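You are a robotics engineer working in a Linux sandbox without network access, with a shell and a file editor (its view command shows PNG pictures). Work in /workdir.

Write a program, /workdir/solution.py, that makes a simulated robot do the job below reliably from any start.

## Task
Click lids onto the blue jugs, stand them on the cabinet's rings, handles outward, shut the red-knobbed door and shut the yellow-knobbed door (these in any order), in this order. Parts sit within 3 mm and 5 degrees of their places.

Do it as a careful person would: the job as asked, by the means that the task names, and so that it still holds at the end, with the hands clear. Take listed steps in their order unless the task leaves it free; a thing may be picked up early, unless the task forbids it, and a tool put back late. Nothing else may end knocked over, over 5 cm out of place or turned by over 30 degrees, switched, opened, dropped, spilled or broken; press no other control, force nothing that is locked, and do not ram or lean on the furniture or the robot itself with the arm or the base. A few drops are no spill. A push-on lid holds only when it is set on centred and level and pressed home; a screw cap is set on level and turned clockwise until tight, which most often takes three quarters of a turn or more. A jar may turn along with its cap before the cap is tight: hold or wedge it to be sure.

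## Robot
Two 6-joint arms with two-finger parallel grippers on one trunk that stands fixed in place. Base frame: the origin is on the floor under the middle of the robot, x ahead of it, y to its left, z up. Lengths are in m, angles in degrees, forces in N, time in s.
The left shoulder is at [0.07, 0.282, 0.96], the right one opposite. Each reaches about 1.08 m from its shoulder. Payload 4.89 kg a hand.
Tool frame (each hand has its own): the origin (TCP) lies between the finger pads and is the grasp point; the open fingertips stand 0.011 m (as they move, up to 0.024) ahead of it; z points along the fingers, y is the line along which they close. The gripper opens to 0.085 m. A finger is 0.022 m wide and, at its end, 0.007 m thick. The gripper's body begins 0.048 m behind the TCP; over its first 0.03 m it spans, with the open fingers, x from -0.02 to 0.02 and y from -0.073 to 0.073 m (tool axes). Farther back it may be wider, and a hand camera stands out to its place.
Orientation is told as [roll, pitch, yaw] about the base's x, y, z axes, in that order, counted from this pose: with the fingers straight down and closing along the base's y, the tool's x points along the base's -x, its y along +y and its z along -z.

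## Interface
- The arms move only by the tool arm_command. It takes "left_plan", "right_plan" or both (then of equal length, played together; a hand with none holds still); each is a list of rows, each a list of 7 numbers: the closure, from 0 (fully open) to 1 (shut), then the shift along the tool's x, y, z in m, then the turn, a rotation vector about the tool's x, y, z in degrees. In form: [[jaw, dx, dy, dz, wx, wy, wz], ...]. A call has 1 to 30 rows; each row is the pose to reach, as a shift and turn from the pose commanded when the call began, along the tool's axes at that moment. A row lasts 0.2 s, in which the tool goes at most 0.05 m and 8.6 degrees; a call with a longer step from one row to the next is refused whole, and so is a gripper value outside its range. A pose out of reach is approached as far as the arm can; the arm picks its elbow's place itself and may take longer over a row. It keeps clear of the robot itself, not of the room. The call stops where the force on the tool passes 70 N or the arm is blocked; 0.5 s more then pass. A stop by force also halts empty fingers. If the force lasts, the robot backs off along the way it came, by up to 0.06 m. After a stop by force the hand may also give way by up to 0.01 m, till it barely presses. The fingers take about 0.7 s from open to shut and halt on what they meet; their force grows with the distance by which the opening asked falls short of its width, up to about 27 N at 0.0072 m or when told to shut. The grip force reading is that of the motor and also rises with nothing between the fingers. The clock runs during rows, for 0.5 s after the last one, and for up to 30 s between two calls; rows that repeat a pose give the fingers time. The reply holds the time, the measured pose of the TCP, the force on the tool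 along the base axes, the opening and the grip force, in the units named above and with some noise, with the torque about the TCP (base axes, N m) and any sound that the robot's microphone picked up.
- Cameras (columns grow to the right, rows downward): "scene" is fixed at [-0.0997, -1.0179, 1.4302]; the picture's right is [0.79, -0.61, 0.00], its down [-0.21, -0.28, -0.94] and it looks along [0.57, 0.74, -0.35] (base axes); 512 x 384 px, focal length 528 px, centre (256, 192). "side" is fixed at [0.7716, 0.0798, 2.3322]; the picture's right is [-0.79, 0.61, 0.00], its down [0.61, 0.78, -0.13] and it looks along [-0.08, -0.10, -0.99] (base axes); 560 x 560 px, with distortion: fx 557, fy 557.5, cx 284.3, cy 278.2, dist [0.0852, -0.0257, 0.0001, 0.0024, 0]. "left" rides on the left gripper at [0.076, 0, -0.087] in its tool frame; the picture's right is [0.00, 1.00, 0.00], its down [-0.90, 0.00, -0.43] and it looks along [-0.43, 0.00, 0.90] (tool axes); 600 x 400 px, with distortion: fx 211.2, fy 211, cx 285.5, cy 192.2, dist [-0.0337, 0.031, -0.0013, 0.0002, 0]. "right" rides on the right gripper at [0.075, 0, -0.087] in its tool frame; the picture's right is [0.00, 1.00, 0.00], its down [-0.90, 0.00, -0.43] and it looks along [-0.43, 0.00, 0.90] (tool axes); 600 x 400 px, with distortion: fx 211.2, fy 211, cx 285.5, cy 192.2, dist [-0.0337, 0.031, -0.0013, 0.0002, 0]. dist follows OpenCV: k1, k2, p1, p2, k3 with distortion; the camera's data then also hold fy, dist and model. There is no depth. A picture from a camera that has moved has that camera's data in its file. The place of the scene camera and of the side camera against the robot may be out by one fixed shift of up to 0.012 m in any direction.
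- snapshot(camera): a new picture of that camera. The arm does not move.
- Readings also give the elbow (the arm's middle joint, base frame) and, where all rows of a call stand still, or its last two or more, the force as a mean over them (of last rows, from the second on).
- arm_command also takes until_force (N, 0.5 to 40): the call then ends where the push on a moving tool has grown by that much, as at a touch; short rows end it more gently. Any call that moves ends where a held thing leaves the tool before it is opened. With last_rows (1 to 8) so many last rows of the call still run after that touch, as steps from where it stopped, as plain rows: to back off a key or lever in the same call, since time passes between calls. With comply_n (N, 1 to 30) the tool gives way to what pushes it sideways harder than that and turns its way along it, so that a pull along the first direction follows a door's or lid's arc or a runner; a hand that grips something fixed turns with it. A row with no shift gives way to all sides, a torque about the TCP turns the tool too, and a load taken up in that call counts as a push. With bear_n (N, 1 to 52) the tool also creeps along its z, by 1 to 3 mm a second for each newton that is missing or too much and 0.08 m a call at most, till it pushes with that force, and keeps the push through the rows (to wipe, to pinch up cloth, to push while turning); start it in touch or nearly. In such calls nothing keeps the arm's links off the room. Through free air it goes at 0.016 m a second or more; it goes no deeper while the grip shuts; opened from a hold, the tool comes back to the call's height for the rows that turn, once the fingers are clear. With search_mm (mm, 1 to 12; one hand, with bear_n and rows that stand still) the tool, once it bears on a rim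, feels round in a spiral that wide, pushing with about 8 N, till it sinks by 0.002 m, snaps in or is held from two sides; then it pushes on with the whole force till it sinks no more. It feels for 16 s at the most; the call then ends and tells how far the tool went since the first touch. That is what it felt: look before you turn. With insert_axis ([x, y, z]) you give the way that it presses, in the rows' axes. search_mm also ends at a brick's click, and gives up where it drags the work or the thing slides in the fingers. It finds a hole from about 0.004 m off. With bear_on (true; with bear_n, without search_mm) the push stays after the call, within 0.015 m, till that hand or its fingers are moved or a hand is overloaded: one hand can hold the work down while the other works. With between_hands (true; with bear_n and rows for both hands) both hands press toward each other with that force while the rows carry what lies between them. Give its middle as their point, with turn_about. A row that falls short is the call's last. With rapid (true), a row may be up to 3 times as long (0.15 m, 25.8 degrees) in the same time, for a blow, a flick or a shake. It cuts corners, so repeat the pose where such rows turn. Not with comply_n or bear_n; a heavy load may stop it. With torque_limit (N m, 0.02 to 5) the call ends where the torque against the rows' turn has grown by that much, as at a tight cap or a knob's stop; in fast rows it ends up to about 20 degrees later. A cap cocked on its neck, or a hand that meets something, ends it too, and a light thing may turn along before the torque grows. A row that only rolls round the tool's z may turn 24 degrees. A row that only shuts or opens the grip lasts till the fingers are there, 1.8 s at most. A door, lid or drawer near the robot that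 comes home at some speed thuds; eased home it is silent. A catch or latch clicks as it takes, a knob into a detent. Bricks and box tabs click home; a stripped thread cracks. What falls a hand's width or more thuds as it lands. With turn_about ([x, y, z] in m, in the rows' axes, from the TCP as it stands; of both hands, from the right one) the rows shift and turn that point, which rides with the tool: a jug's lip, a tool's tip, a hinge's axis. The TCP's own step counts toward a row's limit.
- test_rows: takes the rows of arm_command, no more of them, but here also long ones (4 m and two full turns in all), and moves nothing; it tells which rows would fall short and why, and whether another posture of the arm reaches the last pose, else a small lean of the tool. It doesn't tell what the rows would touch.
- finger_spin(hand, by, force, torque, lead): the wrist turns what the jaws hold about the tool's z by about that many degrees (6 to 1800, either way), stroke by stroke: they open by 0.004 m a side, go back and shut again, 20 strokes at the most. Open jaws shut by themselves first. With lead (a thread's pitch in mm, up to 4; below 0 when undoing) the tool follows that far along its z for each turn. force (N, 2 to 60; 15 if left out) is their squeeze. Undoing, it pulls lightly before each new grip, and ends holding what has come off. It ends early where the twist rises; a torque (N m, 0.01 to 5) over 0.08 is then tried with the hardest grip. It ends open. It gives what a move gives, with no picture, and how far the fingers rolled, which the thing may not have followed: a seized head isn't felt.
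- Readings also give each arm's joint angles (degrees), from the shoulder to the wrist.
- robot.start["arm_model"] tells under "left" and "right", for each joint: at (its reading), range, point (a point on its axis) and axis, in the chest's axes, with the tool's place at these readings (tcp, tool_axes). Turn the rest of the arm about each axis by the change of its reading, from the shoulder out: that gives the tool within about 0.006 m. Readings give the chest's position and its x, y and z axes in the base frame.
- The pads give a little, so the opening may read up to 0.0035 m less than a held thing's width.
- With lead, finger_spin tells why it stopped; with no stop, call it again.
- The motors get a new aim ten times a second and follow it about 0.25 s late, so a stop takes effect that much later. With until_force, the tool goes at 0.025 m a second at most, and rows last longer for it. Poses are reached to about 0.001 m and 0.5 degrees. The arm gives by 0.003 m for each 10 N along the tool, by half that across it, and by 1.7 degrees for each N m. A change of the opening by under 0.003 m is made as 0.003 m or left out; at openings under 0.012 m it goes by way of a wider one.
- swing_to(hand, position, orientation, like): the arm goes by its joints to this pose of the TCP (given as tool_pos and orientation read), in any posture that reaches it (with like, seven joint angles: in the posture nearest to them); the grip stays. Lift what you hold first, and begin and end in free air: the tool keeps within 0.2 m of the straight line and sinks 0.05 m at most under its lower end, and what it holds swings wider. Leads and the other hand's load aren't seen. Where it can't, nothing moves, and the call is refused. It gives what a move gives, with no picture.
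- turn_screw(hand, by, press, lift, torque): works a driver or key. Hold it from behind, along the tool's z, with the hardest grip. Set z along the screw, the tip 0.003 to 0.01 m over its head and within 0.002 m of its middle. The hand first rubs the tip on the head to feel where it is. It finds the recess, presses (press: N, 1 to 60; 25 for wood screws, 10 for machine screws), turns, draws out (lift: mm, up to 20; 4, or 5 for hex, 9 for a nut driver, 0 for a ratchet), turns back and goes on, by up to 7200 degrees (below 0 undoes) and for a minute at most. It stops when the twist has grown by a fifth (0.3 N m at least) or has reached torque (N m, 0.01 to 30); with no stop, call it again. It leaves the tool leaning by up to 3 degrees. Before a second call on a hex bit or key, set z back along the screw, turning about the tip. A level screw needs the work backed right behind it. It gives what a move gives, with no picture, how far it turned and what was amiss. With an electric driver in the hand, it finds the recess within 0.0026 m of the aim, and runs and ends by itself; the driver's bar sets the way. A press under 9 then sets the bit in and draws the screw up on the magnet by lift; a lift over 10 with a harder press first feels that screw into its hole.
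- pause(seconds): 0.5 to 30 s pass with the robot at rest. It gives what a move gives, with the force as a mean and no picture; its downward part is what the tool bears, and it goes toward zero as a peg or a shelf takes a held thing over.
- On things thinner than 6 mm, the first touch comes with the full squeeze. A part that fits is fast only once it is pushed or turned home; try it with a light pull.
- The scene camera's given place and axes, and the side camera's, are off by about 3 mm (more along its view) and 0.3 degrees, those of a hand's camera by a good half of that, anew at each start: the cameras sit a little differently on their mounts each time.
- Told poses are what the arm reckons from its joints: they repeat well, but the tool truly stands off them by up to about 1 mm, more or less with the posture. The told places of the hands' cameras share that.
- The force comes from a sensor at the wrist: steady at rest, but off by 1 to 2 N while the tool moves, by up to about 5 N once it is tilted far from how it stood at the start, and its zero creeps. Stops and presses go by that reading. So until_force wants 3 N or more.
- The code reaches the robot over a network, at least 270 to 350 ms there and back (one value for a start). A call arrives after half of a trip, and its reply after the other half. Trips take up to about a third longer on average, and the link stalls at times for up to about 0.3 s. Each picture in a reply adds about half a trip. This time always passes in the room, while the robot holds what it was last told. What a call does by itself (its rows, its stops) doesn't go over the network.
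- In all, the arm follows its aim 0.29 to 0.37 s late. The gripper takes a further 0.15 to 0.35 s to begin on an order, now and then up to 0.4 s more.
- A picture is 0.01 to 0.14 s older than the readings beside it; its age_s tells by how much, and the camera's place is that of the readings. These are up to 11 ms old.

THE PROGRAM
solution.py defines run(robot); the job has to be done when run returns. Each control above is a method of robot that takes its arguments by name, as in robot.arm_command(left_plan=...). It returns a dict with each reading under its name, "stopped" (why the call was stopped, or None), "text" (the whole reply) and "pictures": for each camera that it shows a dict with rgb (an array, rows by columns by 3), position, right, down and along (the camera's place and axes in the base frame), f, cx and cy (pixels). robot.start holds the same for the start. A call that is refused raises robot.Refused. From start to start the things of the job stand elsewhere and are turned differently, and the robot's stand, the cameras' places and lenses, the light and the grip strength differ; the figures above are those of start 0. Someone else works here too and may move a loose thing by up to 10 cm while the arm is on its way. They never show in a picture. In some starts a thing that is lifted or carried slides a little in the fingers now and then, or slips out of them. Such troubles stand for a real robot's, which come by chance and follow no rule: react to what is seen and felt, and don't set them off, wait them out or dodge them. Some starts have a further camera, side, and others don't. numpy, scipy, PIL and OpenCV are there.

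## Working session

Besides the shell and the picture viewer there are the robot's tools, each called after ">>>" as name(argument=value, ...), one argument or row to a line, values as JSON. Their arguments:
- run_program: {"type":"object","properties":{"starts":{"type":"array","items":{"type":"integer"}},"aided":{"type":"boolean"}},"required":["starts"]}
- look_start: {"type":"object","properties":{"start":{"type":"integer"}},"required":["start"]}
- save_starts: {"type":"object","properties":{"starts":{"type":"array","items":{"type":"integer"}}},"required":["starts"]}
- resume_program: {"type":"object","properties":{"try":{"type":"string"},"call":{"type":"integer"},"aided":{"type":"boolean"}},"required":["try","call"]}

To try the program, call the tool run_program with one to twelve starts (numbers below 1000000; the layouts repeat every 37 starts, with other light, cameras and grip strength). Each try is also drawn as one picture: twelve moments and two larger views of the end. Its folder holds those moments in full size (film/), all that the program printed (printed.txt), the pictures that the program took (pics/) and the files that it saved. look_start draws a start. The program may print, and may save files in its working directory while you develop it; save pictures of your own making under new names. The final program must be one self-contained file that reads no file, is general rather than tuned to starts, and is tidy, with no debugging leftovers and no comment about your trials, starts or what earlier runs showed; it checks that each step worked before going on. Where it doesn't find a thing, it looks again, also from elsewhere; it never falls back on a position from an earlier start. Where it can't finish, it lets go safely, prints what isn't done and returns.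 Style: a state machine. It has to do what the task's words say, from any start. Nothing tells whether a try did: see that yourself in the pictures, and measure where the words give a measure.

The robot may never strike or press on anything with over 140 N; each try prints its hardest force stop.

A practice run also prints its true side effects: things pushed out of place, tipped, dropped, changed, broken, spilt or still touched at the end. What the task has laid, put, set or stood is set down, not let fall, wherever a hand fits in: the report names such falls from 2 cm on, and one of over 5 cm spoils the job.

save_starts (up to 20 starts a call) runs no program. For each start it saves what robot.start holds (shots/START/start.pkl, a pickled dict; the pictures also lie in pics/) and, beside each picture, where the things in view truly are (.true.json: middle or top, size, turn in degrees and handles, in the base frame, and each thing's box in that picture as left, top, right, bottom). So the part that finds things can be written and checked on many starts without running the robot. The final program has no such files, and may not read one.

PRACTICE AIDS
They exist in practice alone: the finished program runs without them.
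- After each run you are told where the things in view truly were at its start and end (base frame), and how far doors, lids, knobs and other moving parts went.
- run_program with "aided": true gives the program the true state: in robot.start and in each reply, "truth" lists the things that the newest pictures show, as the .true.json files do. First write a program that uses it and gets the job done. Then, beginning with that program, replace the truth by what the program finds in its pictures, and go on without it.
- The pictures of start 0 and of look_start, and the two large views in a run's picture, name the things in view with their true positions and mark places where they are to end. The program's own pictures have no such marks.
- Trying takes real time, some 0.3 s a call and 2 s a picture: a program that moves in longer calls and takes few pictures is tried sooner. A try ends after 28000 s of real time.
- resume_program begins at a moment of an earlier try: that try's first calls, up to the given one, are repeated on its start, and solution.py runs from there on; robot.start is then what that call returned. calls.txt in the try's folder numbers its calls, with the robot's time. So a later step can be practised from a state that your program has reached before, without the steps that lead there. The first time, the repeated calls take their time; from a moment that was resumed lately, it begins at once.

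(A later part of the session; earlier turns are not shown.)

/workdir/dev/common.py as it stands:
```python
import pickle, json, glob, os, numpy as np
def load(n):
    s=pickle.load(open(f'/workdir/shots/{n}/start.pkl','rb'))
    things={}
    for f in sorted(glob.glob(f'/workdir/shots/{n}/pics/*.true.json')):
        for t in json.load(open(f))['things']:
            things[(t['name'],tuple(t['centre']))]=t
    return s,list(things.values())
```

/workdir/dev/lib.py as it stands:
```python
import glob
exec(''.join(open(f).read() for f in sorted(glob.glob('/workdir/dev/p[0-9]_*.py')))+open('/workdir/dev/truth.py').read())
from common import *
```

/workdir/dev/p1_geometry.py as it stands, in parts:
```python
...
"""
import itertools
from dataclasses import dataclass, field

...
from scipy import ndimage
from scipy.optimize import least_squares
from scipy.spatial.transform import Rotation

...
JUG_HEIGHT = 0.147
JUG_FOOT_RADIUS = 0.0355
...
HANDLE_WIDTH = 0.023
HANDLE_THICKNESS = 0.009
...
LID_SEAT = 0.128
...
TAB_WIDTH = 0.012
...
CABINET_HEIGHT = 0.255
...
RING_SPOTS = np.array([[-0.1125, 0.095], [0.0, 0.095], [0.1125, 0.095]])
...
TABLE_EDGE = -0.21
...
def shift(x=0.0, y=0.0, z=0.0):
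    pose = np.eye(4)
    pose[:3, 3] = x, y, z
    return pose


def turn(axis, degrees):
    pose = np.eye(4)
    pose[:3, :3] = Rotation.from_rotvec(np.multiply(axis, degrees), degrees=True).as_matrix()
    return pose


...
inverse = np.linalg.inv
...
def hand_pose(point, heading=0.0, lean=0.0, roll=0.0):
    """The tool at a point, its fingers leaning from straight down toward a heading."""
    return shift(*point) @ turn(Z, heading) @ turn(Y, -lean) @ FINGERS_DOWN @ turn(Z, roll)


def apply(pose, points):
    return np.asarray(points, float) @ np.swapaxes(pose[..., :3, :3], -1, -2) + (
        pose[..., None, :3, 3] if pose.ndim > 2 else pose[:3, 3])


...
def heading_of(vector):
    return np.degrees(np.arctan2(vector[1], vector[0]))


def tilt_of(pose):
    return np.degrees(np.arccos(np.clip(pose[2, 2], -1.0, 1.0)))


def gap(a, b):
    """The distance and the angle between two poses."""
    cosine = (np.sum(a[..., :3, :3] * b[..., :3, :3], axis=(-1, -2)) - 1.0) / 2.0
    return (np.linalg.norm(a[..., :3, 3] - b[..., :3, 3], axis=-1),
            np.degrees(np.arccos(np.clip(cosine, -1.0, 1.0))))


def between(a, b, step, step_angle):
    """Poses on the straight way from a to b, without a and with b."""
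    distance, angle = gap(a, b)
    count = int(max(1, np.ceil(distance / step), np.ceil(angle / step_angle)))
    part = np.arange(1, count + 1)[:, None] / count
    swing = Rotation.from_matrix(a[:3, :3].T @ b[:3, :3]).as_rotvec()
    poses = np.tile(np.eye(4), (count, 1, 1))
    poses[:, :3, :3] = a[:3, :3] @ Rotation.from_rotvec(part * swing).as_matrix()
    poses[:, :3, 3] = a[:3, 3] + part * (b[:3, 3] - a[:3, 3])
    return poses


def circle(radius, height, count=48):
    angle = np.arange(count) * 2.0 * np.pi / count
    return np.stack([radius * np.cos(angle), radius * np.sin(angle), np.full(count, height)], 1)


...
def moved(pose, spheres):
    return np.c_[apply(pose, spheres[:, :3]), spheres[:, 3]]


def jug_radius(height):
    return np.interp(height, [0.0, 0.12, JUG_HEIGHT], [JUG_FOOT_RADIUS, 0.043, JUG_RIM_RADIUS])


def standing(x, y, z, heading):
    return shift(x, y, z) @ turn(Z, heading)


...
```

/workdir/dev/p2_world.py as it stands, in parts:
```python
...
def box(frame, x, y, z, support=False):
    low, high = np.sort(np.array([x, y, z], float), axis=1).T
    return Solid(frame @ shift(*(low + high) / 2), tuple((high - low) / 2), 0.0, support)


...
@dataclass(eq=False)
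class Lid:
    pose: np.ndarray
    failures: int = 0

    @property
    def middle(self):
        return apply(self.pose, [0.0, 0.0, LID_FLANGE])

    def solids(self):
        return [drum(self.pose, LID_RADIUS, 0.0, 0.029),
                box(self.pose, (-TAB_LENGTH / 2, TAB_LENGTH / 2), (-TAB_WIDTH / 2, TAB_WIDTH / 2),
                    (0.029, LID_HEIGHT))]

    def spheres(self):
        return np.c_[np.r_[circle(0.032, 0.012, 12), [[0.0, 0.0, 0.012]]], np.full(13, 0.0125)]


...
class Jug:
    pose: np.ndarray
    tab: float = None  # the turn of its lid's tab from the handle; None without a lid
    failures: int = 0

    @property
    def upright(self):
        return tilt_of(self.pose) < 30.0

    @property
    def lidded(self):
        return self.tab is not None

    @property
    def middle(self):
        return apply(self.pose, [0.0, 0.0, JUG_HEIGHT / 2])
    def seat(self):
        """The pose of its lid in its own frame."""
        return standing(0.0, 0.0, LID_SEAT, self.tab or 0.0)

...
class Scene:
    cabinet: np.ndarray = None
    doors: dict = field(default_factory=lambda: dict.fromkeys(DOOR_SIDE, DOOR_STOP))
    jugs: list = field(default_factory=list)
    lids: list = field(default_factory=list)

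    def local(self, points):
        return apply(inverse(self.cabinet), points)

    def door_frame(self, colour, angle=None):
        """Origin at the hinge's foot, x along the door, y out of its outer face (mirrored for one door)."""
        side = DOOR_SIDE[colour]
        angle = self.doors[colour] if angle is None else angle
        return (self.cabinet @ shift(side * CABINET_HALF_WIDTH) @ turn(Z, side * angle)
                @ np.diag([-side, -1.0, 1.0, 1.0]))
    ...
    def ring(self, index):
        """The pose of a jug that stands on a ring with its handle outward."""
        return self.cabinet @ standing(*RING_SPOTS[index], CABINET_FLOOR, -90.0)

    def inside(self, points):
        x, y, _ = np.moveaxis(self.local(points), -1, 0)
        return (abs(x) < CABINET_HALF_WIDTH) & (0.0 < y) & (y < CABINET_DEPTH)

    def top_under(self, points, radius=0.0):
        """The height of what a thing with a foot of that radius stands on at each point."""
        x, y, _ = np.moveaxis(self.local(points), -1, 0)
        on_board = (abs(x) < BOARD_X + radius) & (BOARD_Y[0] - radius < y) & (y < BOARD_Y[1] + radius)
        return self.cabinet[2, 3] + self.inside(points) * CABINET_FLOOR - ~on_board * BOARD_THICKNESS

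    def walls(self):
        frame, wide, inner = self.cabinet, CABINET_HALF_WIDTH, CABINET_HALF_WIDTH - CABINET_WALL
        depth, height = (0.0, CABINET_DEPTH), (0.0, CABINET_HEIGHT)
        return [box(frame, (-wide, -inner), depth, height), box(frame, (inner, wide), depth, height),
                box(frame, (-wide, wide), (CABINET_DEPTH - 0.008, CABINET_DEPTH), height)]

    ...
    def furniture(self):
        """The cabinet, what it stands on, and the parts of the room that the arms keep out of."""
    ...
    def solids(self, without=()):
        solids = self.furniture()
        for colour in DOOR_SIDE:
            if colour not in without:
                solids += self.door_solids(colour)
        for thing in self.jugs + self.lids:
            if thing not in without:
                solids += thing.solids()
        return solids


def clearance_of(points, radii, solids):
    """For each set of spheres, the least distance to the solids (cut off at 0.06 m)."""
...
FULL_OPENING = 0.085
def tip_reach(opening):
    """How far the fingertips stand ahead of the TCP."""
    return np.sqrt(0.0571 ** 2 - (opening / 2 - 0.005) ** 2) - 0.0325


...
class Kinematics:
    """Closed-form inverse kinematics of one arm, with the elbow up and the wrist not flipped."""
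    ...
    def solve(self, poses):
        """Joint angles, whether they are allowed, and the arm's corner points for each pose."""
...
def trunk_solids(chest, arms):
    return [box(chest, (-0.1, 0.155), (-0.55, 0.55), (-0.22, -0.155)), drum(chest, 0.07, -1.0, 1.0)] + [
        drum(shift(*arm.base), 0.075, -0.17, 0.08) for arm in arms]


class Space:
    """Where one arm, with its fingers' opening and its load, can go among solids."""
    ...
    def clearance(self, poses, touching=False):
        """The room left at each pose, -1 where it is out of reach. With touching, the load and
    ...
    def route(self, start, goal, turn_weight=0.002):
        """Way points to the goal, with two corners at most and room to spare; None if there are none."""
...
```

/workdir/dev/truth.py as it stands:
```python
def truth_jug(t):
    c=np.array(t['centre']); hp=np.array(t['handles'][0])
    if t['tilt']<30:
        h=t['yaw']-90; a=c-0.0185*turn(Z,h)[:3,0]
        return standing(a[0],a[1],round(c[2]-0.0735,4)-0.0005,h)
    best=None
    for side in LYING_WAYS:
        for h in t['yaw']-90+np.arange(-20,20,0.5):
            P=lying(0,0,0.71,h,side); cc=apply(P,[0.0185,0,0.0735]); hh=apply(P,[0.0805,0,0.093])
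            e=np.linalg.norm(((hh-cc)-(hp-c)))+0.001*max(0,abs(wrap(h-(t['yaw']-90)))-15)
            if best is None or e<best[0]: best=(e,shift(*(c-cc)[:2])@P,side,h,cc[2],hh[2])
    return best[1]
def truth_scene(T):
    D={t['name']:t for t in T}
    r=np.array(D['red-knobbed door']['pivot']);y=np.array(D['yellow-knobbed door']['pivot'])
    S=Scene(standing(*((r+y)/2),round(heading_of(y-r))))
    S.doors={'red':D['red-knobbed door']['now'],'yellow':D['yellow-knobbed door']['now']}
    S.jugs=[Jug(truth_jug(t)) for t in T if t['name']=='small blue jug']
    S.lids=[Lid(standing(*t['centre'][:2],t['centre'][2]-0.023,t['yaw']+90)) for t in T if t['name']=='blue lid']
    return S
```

```bash
cd /workdir/dev
python3 - <<'E'
s=open('p1_geometry.py').read()
a=s.index('def between('); b=s.index('def circle(')
s=s[:a]+'''def along(a, b, parts):
    """The poses at these parts of the straight way from a to b."""
    parts = np.asarray(parts)[:, None]
    swing = Rotation.from_matrix(a[:3, :3].T @ b[:3, :3]).as_rotvec()
    poses = np.tile(np.eye(4), (len(parts), 1, 1))
    poses[:, :3, :3] = a[:3, :3] @ Rotation.from_rotvec(parts * swing).as_matrix()
    poses[:, :3, 3] = a[:3, 3] + parts * (b[:3, 3] - a[:3, 3])
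    return poses


def between(a, b, step, step_angle):
    """Evenly spaced poses on the straight way from a to b, without a and with b."""
    distance, angle = gap(a, b)
    count = int(max(1, np.ceil(distance / step), np.ceil(angle / step_angle)))
    return along(a, b, np.arange(1, count + 1) / count)


'''+s[b:]
s=s.replace("import itertools\nfrom dataclasses import dataclass, field","import copy\nimport itertools\nfrom collections import Counter\nfrom dataclasses import dataclass, field").replace("from scipy.optimize import least_squares\n","")
open('p1_geometry.py','w').write(s)

s=open('p2_world.py').read()
s=s.replace('''class Lid:
    pose: np.ndarray
    failures: int = 0
''','''class Lid:
    pose: np.ndarray
    failures: Counter = field(default_factory=Counter)  # by hand and kind of grasp
''')
s=s.replace('''    tab: float = None  # the turn of its lid's tab from the handle; None without a lid
    failures: int = 0
''','''    tab: float = None  # the turn of its lid's tab from the handle; None without a lid
    clicked: bool = False
    placed: bool = False
    failures: Counter = field(default_factory=Counter)
    left: list = field(default_factory=list)  # the poses that it was taken from
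''')
s=s.replace('''    lids: list = field(default_factory=list)
''','''    lids: list = field(default_factory=list)
    surveyed: bool = True
''')
s=s.replace('''        solids = self.furniture()
''','''        solids = self.furniture()
        if not self.surveyed:
            solids.append(box(self.cabinet, (-1.0, 1.0), (TABLE_EDGE - 0.03, 0.3), (0.0, CABINET_HEIGHT)))
''')
s=s.replace('''    def walls(self):''','''    def steady(self, jug):
        """Whether a jug stands well away from the board's edge, so that it can be pressed on."""
        tops = self.top_under(apply(jug.pose, circle(0.02, 0.0, 8)))
        return jug.upright and tilt_of(jug.pose) < 3.0 and np.ptp(tops) == 0.0

    def walls(self):''')
open('p2_world.py','w').write(s)
E
cat > p3_plans.py <<'E'


# ---------------------------------------------------------------------------- grasps and transfers


@dataclass(eq=False)
class Grasp:
    kind: str
    tool: np.ndarray  # the tool's pose in the thing's frame
    opening: float  # of the fingers on their way in and out
    width: float  # of what they close on
    cost: float


def tab_grasps(seat=np.eye(4)):
    grasps = []
    for heading, lean in itertools.product((0, 180), (0, 15, -15, 28, -28, 40)):
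        sine, cosine = np.sin(np.radians(lean)), np.cos(np.radians(lean))
        height = 0.030 + 0.011 * abs(sine) + tip_reach(TAB_WIDTH) * cosine
        tool = seat @ turn(Z, heading) @ hand_pose((-0.017 * sine, 0.0, height), 0.0, lean)
        grasps.append(Grasp('tab', tool, 0.04, TAB_WIDTH, (lean / 40) ** 2 + 0.2 * (lean < 0)))
    return grasps


def handle_grasps():
    """Pinches of the handle's two edges at its bend, where the jug can't swing between the pads."""
    return [Grasp('shelve' if lean > 50 else 'handle',
                  hand_pose((0.074, 0.0, 0.133), 180.0, lean, roll) @ shift(z=-0.001 - 0.003 * (lean < 50)),
                  0.042, HANDLE_WIDTH, abs(lean - 65) / 30 if lean > 50 else 0.4)
            for lean, roll in [(65, 0), (55, 0), (73, 0), (40, 0), (25, 0), (10, 0), (25, 180), (10, 180)]]


def rim_grasps():
    grasps = []
    for azimuth, way, lean in itertools.product((60, 90, 120, 240, 270, 300), (90, -90),
                                                (0, 15, -15, 30, -30, 45, -45)):
        depth = 0.010 / np.cos(np.radians(lean)) + 0.0055 * abs(np.tan(np.radians(lean)))
        tool = (turn(Z, azimuth) @ hand_pose((0.0435, 0.0, JUG_HEIGHT - 0.009), way, lean)
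                @ shift(z=depth - tip_reach(0.0)))
        grasps.append(Grasp('rim', tool, 0.03, 0.002, 0.8 + (lean / 45) ** 2 * 0.5))
    return grasps


def flat_grasps():
    """Pinches of the handle's inner and outer face, from beside the jug."""
    grasps = []
    for side, roll, lean in itertools.product((1, -1), (0, 180), (135, 120, 105, 90, 75, 60, 45, 35)):
        sine, cosine = np.sin(np.radians(lean)), abs(np.cos(np.radians(lean)))
        tool = hand_pose((0.0815, -side * 0.006, 0.092), side * -90.0, lean, roll)
        tool = tool @ shift(z=-tip_reach(HANDLE_THICKNESS) - 0.0077 * cosine / sine)
        grasps.append(Grasp('flat', tool, 0.032, HANDLE_THICKNESS, 0.5 + abs(lean - 60) / 150))
    return grasps


def body_grasps():
    """Grips across the body of a lying jug, near its foot."""
    return [Grasp('body', turn(Z, azimuth) @ hand_pose((0.0, 0.0, 0.035), 180.0, 90.0, roll) @ shift(z=-0.001),
                  FULL_OPENING, 2 * jug_radius(0.035), 2.0)
            for azimuth in (90, 114, 135, 180, 225, 246, 270) for roll in (0, 180)]


def grasps_of(thing):
    if isinstance(thing, Lid):
        return tab_grasps()
    if not thing.upright:
        return flat_grasps() + body_grasps() + ([] if thing.lidded else rim_grasps())
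    return handle_grasps() + (tab_grasps(thing.seat()) if thing.lidded else rim_grasps())


@dataclass(eq=False)
class Transfer:
    """One pick and place; with onto, that of a lid to that jug."""
    hand: object
    thing: object
    grasp: Grasp
    target: np.ndarray
    cost: float
    onto: Jug = None


class Planner:
    """Chooses the hand, the grasp and the place for each move of a thing."""

    WAY_IN = 0.06
    LIFT = 0.03
    SEAT_LIFT = 0.045
    SHELF_LIFT = 0.02
    SHELF_WAY = 0.165

    def __init__(self, scene, hands, trunk):
        self.scene, self.hands, self.trunk = scene, hands, trunk

    def space(self, hand, opening, load=None, without=(), parked=True):
        """The free space of a hand; the other one counts as parked or as where it is."""
        other = next(h for h in self.hands if h is not hand)
        solids = self.scene.solids(without) + other.kinematics.solids(other.park if parked else other.pose)
        return Space(hand.kinematics, solids, self.trunk, opening, load)

    def way_out(self, pose):
        """The poses that a thing passes on its straight ways up from where it rests."""
        if pose[2, 3] > self.scene.cabinet[2, 3] + 0.1:
            return [shift(z=self.SEAT_LIFT) @ pose]
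        if not self.scene.inside(pose[:3, 3]):
            return [shift(z=self.LIFT) @ pose]
        raised = shift(z=self.SHELF_LIFT) @ pose
        return [raised, shift(*-self.SHELF_WAY * self.scene.cabinet[:3, 1]) @ raised]

    def prices(self, hand, thing, grasps, poses, without=()):
        """For each pose and grasp, the cost of taking or leaving the thing there; inf if it can't be done."""
        poses = np.reshape(poses, (-1, 4, 4))
        prices = np.full((len(poses), len(grasps)), np.inf)
        clear = np.reshape([self.way_out(pose)[-1] for pose in poses], (-1, 4, 4))
        solids = self.space(hand, 0.0, without=(thing, *without)).solids
        for k, grasp in enumerate(grasps):
            empty = Space(hand.kinematics, solids, self.trunk, grasp.opening)
            loaded = Space(hand.kinematics, solids, self.trunk, grasp.width,
                           moved(inverse(grasp.tool), thing.spheres()))
            held = poses @ grasp.tool
            room, good = np.full(len(poses), 0.06), np.arange(len(poses))
            for space, tools in ((empty, held), (empty, held @ shift(z=-self.WAY_IN)),
                                 (empty, held @ shift(z=-self.WAY_IN / 2)), (loaded, clear @ grasp.tool)):
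                if good.size:
                    room[good] = np.minimum(room[good], space.clearance(tools[good], touching=True))
                    good = np.flatnonzero(room > 0.003)
            angles = hand.kinematics.solve(held[good])[0]
            strain = np.maximum(35.0 - angles[:, 2], 0.0) / 30 + np.maximum(abs(angles[:, 5]) - 150, 0.0) / 20
            prices[good, k] = (grasp.cost / 2 + strain + np.maximum(0.025 - room[good], 0.0) * 50
                               + 0.4 * thing.failures[hand, grasp.kind])
        return prices

    def spots(self, thing, upright=True):
        """Free poses on the board and on the table to leave a thing in, and what each costs."""
        scene = self.scene
        if upright:
            places = ([(x, -0.085, 0.0) for x in RING_SPOTS[:, 0]]
                      + [(s * x, y, 0.3) for s in (1, -1) for x in (0.3, 0.37, 0.49, 0.56)
                         for y in (-0.125, -0.06, 0.01, 0.08)])
            turns = [(heading,) for heading in range(-180, 180, 30)]
            feet = circle(JUG_FOOT_RADIUS + 0.012, 0.0, 8)
        else:
            places = [(s * x, y, 0.3) for s in (1, -1) for x in (0.32, 0.55, 0.62) for y in (-0.08, 0.0, 0.08)]
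            turns = list(itertools.product(range(-180, 180, 30), ('left', 'right')))
            feet = [(r, 0.0, h) for r in (0.0, 0.095) for h in (-0.01, JUG_HEIGHT + 0.01)]
        poses, costs = [], []
        for (x, y, cost), turned in itertools.product(places, turns):
            top = scene.top_under(apply(scene.cabinet, (x, y, 0.0)))
            pose = scene.cabinet @ (standing if upright else lying)(x, y, top - scene.cabinet[2, 3], *turned)
            corners = apply(pose, feet)
            if np.all(scene.top_under(corners) == top) and scene.local(corners)[:, 1].min() > TABLE_EDGE + 0.02:
                poses.append(pose)
                costs.append(cost)
        poses, spheres = np.array(poses), thing.spheres()
        solids = [solid for solid in scene.solids((thing,)) + self.trunk if not solid.support]
        room = clearance_of(apply(poses, spheres[:, :3]), spheres[:, 3], solids)
        costs = np.array(costs) + (0.06 - room) * 10
        for pose in [thing.pose, *getattr(thing, 'left', ())]:
            distance, angle = gap(poses, pose)
            costs += 4.0 * ((distance < 0.03) & (angle < 20.0))
        return poses[room > 0.022], costs[room > 0.022]

    def transfers(self, thing, poses, rest):
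        """The transfers that take a thing to one of the poses, given what each pose costs afterward."""
        poses, rest = poses[np.isfinite(rest)], rest[np.isfinite(rest)]
        distance, angle = gap(poses, thing.pose)
        moves = []
        for hand in self.hands if len(poses) else ():
            grasps = grasps_of(thing)
            taking = self.prices(hand, thing, grasps, thing.pose)[0]
            grasps = [grasp for grasp, price in zip(grasps, taking) if price < np.inf]
            total = self.prices(hand, thing, grasps, poses) + taking[taking < np.inf]
            total += (rest + 1.0 + 2.0 * distance + angle / 600)[:, None]
            moves += [Transfer(hand, thing, grasps[k], poses[i], total[i, k])
                      for i, k in zip(*np.nonzero(total < np.inf))]
        return moves

    def onward_costs(self, jug, poses, goals, rest, grasps):
        """For each pose, what it costs to take the jug from there to the best of the goals."""
        goals, rest = goals[np.isfinite(rest)], rest[np.isfinite(rest)]
        costs = np.full(len(poses), np.inf)
        ways = 1.0 + 2.0 * gap(poses[:, None], goals[None])[0] + rest
        for hand in self.hands if len(goals) else ():
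            taking = self.prices(hand, jug, grasps, poses)
            for k in np.flatnonzero(np.isfinite(taking).any(axis=0)):
                leaving = self.prices(hand, jug, grasps[k:k + 1], goals)[:, 0]
                costs = np.minimum(costs, taking[:, k] + (ways + leaving).min(axis=1))
        return costs

    def routable(self, move):
        """Whether the hand gets from its park to the thing, and with it to the target."""
        hand, thing, grasp = move.hand, move.thing, move.grasp
        loaded = self.space(hand, grasp.width, moved(inverse(grasp.tool), thing.spheres()), (thing,))
        start, end = (self.way_out(pose)[-1] @ grasp.tool for pose in (thing.pose, move.target))
        return loaded.route(start, end) is not None and self.space(hand, grasp.opening).route(
            hand.park, thing.pose @ grasp.tool @ shift(z=-self.WAY_IN)) is not None

    def best(self, moves):
        """The cheapest move that can be routed; a grasp that fails twice is passed over."""
        misses = Counter()
        for move in sorted(moves, key=lambda move: move.cost):
            key = (move.hand, move.grasp, move.thing)
            if misses[key] < 2 and sum(misses.values()) < 16:
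                if self.routable(move):
                    return move
                misses[key] += 1
        return None

    def lid_transfers(self, jug, place):
        """The transfers of a loose lid onto a jug whose foot is at that place."""
        seats = np.array([standing(*place + LID_SEAT * Z, heading) for heading in range(-180, 180, 20)])
        moves, grasps = [], tab_grasps()
        for hand in self.hands:
            seating = self.prices(hand, Lid(np.eye(4)), grasps, seats, (jug,))
            for lid in self.scene.lids if np.isfinite(seating).any() else ():
                distance, angle = gap(seats, lid.pose)
                total = (seating + self.prices(hand, lid, grasps, lid.pose)[0]
                         + (2.0 * distance + angle / 600 + jug.failures[hand, 'seat'])[:, None])
                moves += [Transfer(hand, lid, grasps[k], seats[i], total[i, k], jug)
                          for i, k in zip(*np.nonzero(total < np.inf))]
        return moves

    def lid_move(self, jugs):
        """A lid's transfer onto one of the jugs, chosen so that the other lids suit the other jugs."""
        lids, worst = self.scene.lids, 5.0
        moves = [move for jug in jugs if self.scene.steady(jug) for move in self.lid_transfers(jug, jug.pose[:3, 3])]
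        pairs = {(jug, lid): min([m.cost for m in moves if m.onto is jug and m.thing is lid] + [worst])
                 for jug in jugs for lid in lids}
        for move in moves:
            others = [jug for jug in jugs if jug is not move.onto]
            move.cost = 1.1 * move.cost + min(
                sum(pairs[pair] for pair in zip(others, order))
                for order in itertools.permutations(lid for lid in lids if lid is not move.thing))
        return self.best(moves)

    def standing_move(self, jug):
        """The first transfer toward standing a jug where one of the lids can go on it."""
        poses, costs = self.spots(jug)
        places, place_of = np.unique(poses[:, :3, 3].round(4), axis=0, return_inverse=True)
        seating = [min([move.cost for move in self.lid_transfers(jug, place)] + [np.inf]) for place in places]
        rest = costs + np.array(seating)[place_of.ravel()] / 2
        move = self.best(self.transfers(jug, poses, rest))
        if move is None:
            onward = self.onward_costs(jug, poses, poses, rest, handle_grasps() + rim_grasps()[::3])
            move = self.best(self.transfers(jug, poses, costs + onward))
        return move or self.turning_move(jug, poses, costs)

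    def turning_move(self, jug, goals, rest):
        """A transfer that lays a lying jug down so that it can be stood up at one of the goals."""
        if jug.upright:
            return None
        poses, costs = self.spots(jug, upright=False)
        onward = self.onward_costs(jug, poses, goals, rest, flat_grasps())
        return self.best(self.transfers(jug, poses, costs + onward))

    def shelving_move(self, jug, rings):
        """The first transfer toward standing a jug on one of the rings."""
        goals = np.array([self.scene.ring(index) for index in rings])
        rest = np.array([0.5 * (index == 1) for index in rings])
        move = self.best([move for move in self.transfers(jug, goals, rest) if move.grasp.kind == 'shelve'])
        if move is None:
            poses, costs = self.spots(jug)
            shelving = [grasp for grasp in handle_grasps() if grasp.kind == 'shelve']
            rest = costs + self.onward_costs(jug, poses, goals, rest, shelving)
            grasps = handle_grasps() + tab_grasps(jug.seat())
            move = (self.best(self.transfers(jug, poses, rest))
                    or self.best(self.transfers(jug, poses, costs + self.onward_costs(jug, poses, poses, rest, grasps)))
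                    or self.turning_move(jug, poses, costs))
        return move

    def clearing_move(self, things):
        """A transfer that takes one of the things to a roomier place, out of the others' way."""
        return self.best([move for thing in things for move in self.transfers(thing, *self.spots(thing))])

    def next_move(self):
        """The next transfer of the job, lids first; None if there is none that can be done."""
        scene = self.scene
        loose = sorted((jug for jug in scene.jugs if not jug.placed),
                       key=lambda jug: (not jug.upright, not scene.inside(jug.middle), abs(scene.local(jug.middle)[0])))
        bare = [jug for jug in loose if not jug.lidded]
        if bare and scene.lids:
            moves = itertools.chain([self.lid_move(bare)], map(self.standing_move, bare))
        else:
            moves = (self.shelving_move(jug, scene.free_rings(jug)) for jug in loose if jug.clicked)
        return next(filter(None, moves), None) or self.clearing_move(loose + scene.lids)
E
python3 - <<'E'
s=open('/workdir/dev/p2_world.py').read()
s=s.replace('''    def inside(self, points):''','''    def free_rings(self, jug):
        """The numbers of the rings that no other jug stands on."""
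        return [index for index in range(len(RING_SPOTS))
                if all(gap(self.ring(index), other.pose)[0] > 0.05 for other in self.jugs if other is not jug)]

    def inside(self, points):''')
open('/workdir/dev/p2_world.py','w').write(s)
E
cat > offplan.py <<'E'
from lib import *
import sys,time
class H:
    def __init__(s,side,st):
        s.side=side; s.kinematics=Kinematics(st['arm_model'][side],shift(*st['chest position'])); sg=1 if side=='left' else -1
        s.park=s.pose=hand_pose(s.kinematics.base+[0.36,0.14*sg,0.24],sg*15)
def desc(S,m):
    if m is None: return 'NONE'
    t=m.target; l=S.local(t[:3,3]); tool=m.thing.pose@m.grasp.tool
    if m.onto is not None: return '%s-LID%.0f'%(m.hand.side[0],180-tilt_of(tool))
    if S.inside(t[:3,3]): return '%s-RING%.0f'%(m.hand.side[0],180-tilt_of(tool))
    return '%s-%s%s%.0f>%.0f(%.2f,%.2f%s)'%(m.hand.side[0],'L'*isinstance(m.thing,Lid),m.grasp.kind,180-tilt_of(tool),180-tilt_of(t@m.grasp.tool),l[0],l[1],'' if tilt_of(t)<30 else ',lie')
def setup(n):
    s,T=load(n); S=truth_scene(T); hands=[H('left',s),H('right',s)]
    return S,Planner(S,hands,trunk_solids(shift(*s['chest position']),[h.kinematics for h in hands]))
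def simulate(S,P):
    out=[]
    for it in range(16):
        if all(j.placed for j in S.jugs): return out,True
        m=P.next_move(); out.append(desc(S,m))
        if m is None: break
        if m.onto is not None:
            S.lids.remove(m.thing); m.onto.tab=heading_of((inverse(m.onto.pose)@m.target)[:3,0]); m.onto.clicked=True
        else:
            if isinstance(m.thing,Jug): m.thing.left.append(m.thing.pose); m.thing.placed=bool(S.inside(m.target[:3,3]))
            m.thing.pose=m.target
    return out,False
if __name__=='__main__':
  for n in map(int,sys.argv[1:]):
    S,P=setup(n); t=time.time(); out,ok=simulate(S,P)
    print(n,'OK' if ok else 'FAIL',len(out),'%.0fs'%(time.time()-t),*out,flush=True)
E
export OMP_NUM_THREADS=1 OPENBLAS_NUM_THREADS=1; (timeout 560 python3 offplan.py 3 35 32 16 1 2 4 5 6 7 8 9 10 > o1.txt 2>&1 &) ; timeout 560 python3 offplan.py 11 0 17 28 13 23 34 26 12 14 15 > o2.txt 2>&1; cat o1.txt o2.txt
```

```text
3 FAIL 16 155s r-LID0 l-LID15 r-Ltab0>0(0.11,-0.09) r-Ltab0>0(0.11,-0.09) r-Ltab0>0(0.11,-0.09) r-Ltab0>0(0.11,-0.09) r-Ltab0>0(0.11,-0.09) r-Ltab0>0(0.11,-0.09) r-Ltab0>0(0.11,-0.09) r-Ltab0>0(0.11,-0.09) r-Ltab0>0(0.11,-0.09) r-Ltab0>0(0.11,-0.09) r-Ltab0>0(0.11,-0.09) r-Ltab0>0(0.11,-0.09) r-Ltab0>0(0.11,-0.09) r-Ltab0>0(0.11,-0.09)
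35 OK 10 30s r-LID0 r-LID15 l-handle10>10(-0.49,-0.12) l-LID0 r-tab15>15(0.37,-0.12) r-RING65 l-tab0>0(-0.30,0.08) r-RING65 l-tab0>0(0.00,-0.09) r-RING65
32 FAIL 16 122s r-LID0 l-flat35>60(-0.37,-0.06) l-LID0 l-rim67>15(-0.00,-0.08) l-shelve65>65(-0.37,-0.06) l-tab0>0(-0.37,-0.06) l-tab0>0(-0.37,-0.06) l-tab0>0(-0.37,-0.06) l-tab0>0(-0.37,-0.06) l-tab0>0(-0.37,-0.06) r-tab0>0(0.37,0.01) r-tab0>0(0.37,0.01) r-tab0>0(0.37,0.01) r-tab0>0(0.37,0.01) r-tab0>0(0.37,0.01) r-tab0>0(0.37,0.01)
16 OK 11 68s r-LID0 l-handle10>10(-0.37,0.01) l-LID0 l-flat35>60(-0.11,-0.09) l-LID0 l-RING65 r-tab15>15(0.37,-0.06) l-tab0>0(-0.11,-0.09) r-RING65 r-shelve65>65(0.11,-0.08) l-RING65
1 OK 10 36s r-LID0 r-LID15 r-rim30>30(0.00,-0.09) r-LID0 l-tab0>0(0.00,-0.09) r-RING65 l-tab0>0(-0.11,-0.09) r-RING65 l-tab0>0(-0.11,-0.09) r-RING65
2 OK 7 47s r-LID15 r-LID0 r-LID15 l-handle10>10(-0.11,-0.09) r-RING65 l-RING55 r-RING55
4 OK 9 32s r-LID15 r-LID15 r-LID0 r-tab15>15(0.00,-0.08) r-RING65 r-tab15>15(0.11,-0.08) r-RING65 l-shelve65>65(-0.37,-0.06) r-RING65
5 OK 10 36s r-LID0 r-LID0 l-handle10>10(-0.49,-0.12) r-LID15 r-tab0>0(-0.11,-0.08) r-RING65 r-tab0>0(0.11,-0.08) r-RING65 l-tab0>0(-0.11,-0.08) r-RING65
11 OK 10 37s r-LID0 r-LID15 l-rim86>0(-0.37,0.08) r-LID0 r-tab0>0(0.11,-0.09) r-RING65 r-tab0>0(-0.11,-0.09) r-RING65 l-tab0>0(-0.11,-0.09) r-RING65
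0 OK 9 128s r-LID0 l-LID15 r-flat30>105(0.37,-0.13) r-LID0 l-handle40>40(-0.11,-0.09) r-RING65 r-RING55 r-tab0>0(0.11,-0.09) l-RING65
17 OK 14 167s r-LID15 r-LID0 l-tab0>0(-0.49,0.08) l-handle25>25(-0.37,-0.06) l-LID0 r-tab0>0(-0.11,-0.09) r-RING65 r-tab15>15(0.11,-0.08) r-RING65 l-tab0>0(-0.37,0.08) l-shelve65>65(-0.37,0.08) l-shelve65>65(-0.30,0.01) l-shelve65>65(-0.37,-0.06) r-RING65
28 OK 10 45s r-LID0 r-LID15 l-rim86>0(-0.37,0.08) r-LID0 r-tab0>0(-0.11,-0.09) r-RING65 l-tab0>0(-0.37,0.08) r-RING65 r-tab15>15(0.11,-0.09) r-RING65
13 OK 11 82s r-LID15 r-LID28 l-flat30>105(-0.49,-0.12) r-LID0 l-tab0>0(-0.37,0.08) l-tab0>0(-0.11,-0.08) r-RING65 r-tab28>28(0.11,-0.08) r-RING65 l-tab0>0(-0.37,0.01) r-RING55
23 OK 9 25s r-LID0 l-LID15 l-flat35>60(-0.49,0.08) l-LID0 r-tab15>15(0.11,-0.08) r-RING65 l-RING65 l-tab0>0(-0.37,-0.06) r-RING65
34 OK 10 37s r-LID0 l-LID15 l-flat24>90(-0.37,-0.06) l-LID15 l-tab0>0(-0.11,-0.09) l-RING65 r-tab15>15(0.11,-0.08) l-RING65 l-shelve65>65(-0.37,-0.06) r-RING65
```

```bash
cd /workdir/dev; ls -la; cat mk.sh; cat lib.py
```

```text
total 8296
drwxr-xr-x 2 agent agent    4096 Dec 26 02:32 .
drwxr-xr-x 8 agent agent    4096 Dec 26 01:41 ..
-rw-r--r-- 1 agent agent   10158 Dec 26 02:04 aided1.py
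-rw-r--r-- 1 agent agent    3441 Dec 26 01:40 base.py
-rw-r--r-- 1 agent agent     998 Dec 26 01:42 cam.py
-rw-r--r-- 1 agent agent    2875 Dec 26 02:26 collect.py
-rw-r--r-- 1 agent agent     339 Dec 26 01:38 common.py
-rw-r--r-- 1 agent agent    1774 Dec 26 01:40 exp1.py
-rw-r--r-- 1 agent agent    2151 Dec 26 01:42 exp2.py
-rw-r--r-- 1 agent agent    2045 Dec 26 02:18 exp3.py
-rw-r--r-- 1 agent agent     155 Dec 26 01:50 lib.py
-rw-r--r-- 1 agent agent 3041556 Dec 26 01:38 m_scene.png
-rw-r--r-- 1 agent agent 4738497 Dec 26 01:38 m_side.png
-rwxr-xr-x 1 agent agent     105 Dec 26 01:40 mk.sh
-rw-r--r-- 1 agent agent    1535 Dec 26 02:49 o1.txt
-rw-r--r-- 1 agent agent    1155 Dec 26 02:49 o2.txt
-rw-r--r-- 1 agent agent    1652 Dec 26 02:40 offplan.py
-rw-r--r-- 1 agent agent    5612 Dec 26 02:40 p1_geometry.py
-rw-r--r-- 1 agent agent   18789 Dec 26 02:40 p2_world.py
-rw-r--r-- 1 agent agent   15127 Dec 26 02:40 p3_plans.py
-rw-r--r-- 1 agent agent    3735 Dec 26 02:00 p4_hands.py
-rw-r--r-- 1 agent agent   13085 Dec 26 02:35 p5_vision.py
-rw-r--r-- 1 agent agent    9917 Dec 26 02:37 p6_things.py
-rw-r--r-- 1 agent agent    1461 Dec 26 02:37 q.py
-rw-r--r-- 1 agent agent    2288 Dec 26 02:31 q2.py
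-rw-r--r-- 1 agent agent    2349 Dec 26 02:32 q3.py
-rw-r--r-- 1 agent agent     414 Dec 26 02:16 show.py
-rw-r--r-- 1 agent agent  532366 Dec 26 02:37 t.png
-rw-r--r-- 1 agent agent    1095 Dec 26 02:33 truth.py
-rw-r--r-- 1 agent agent     546 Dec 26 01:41 view.py
-rw-r--r-- 1 agent agent    2292 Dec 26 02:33 vlib.py
#!/bin/bash
cd /workdir/dev; cat "$@" > /workdir/solution.py; python3 -m py_compile /workdir/solution.py
import glob
exec(''.join(open(f).read() for f in sorted(glob.glob('/workdir/dev/p[0-9]_*.py')))+open('/workdir/dev/truth.py').read())
from common import *
```

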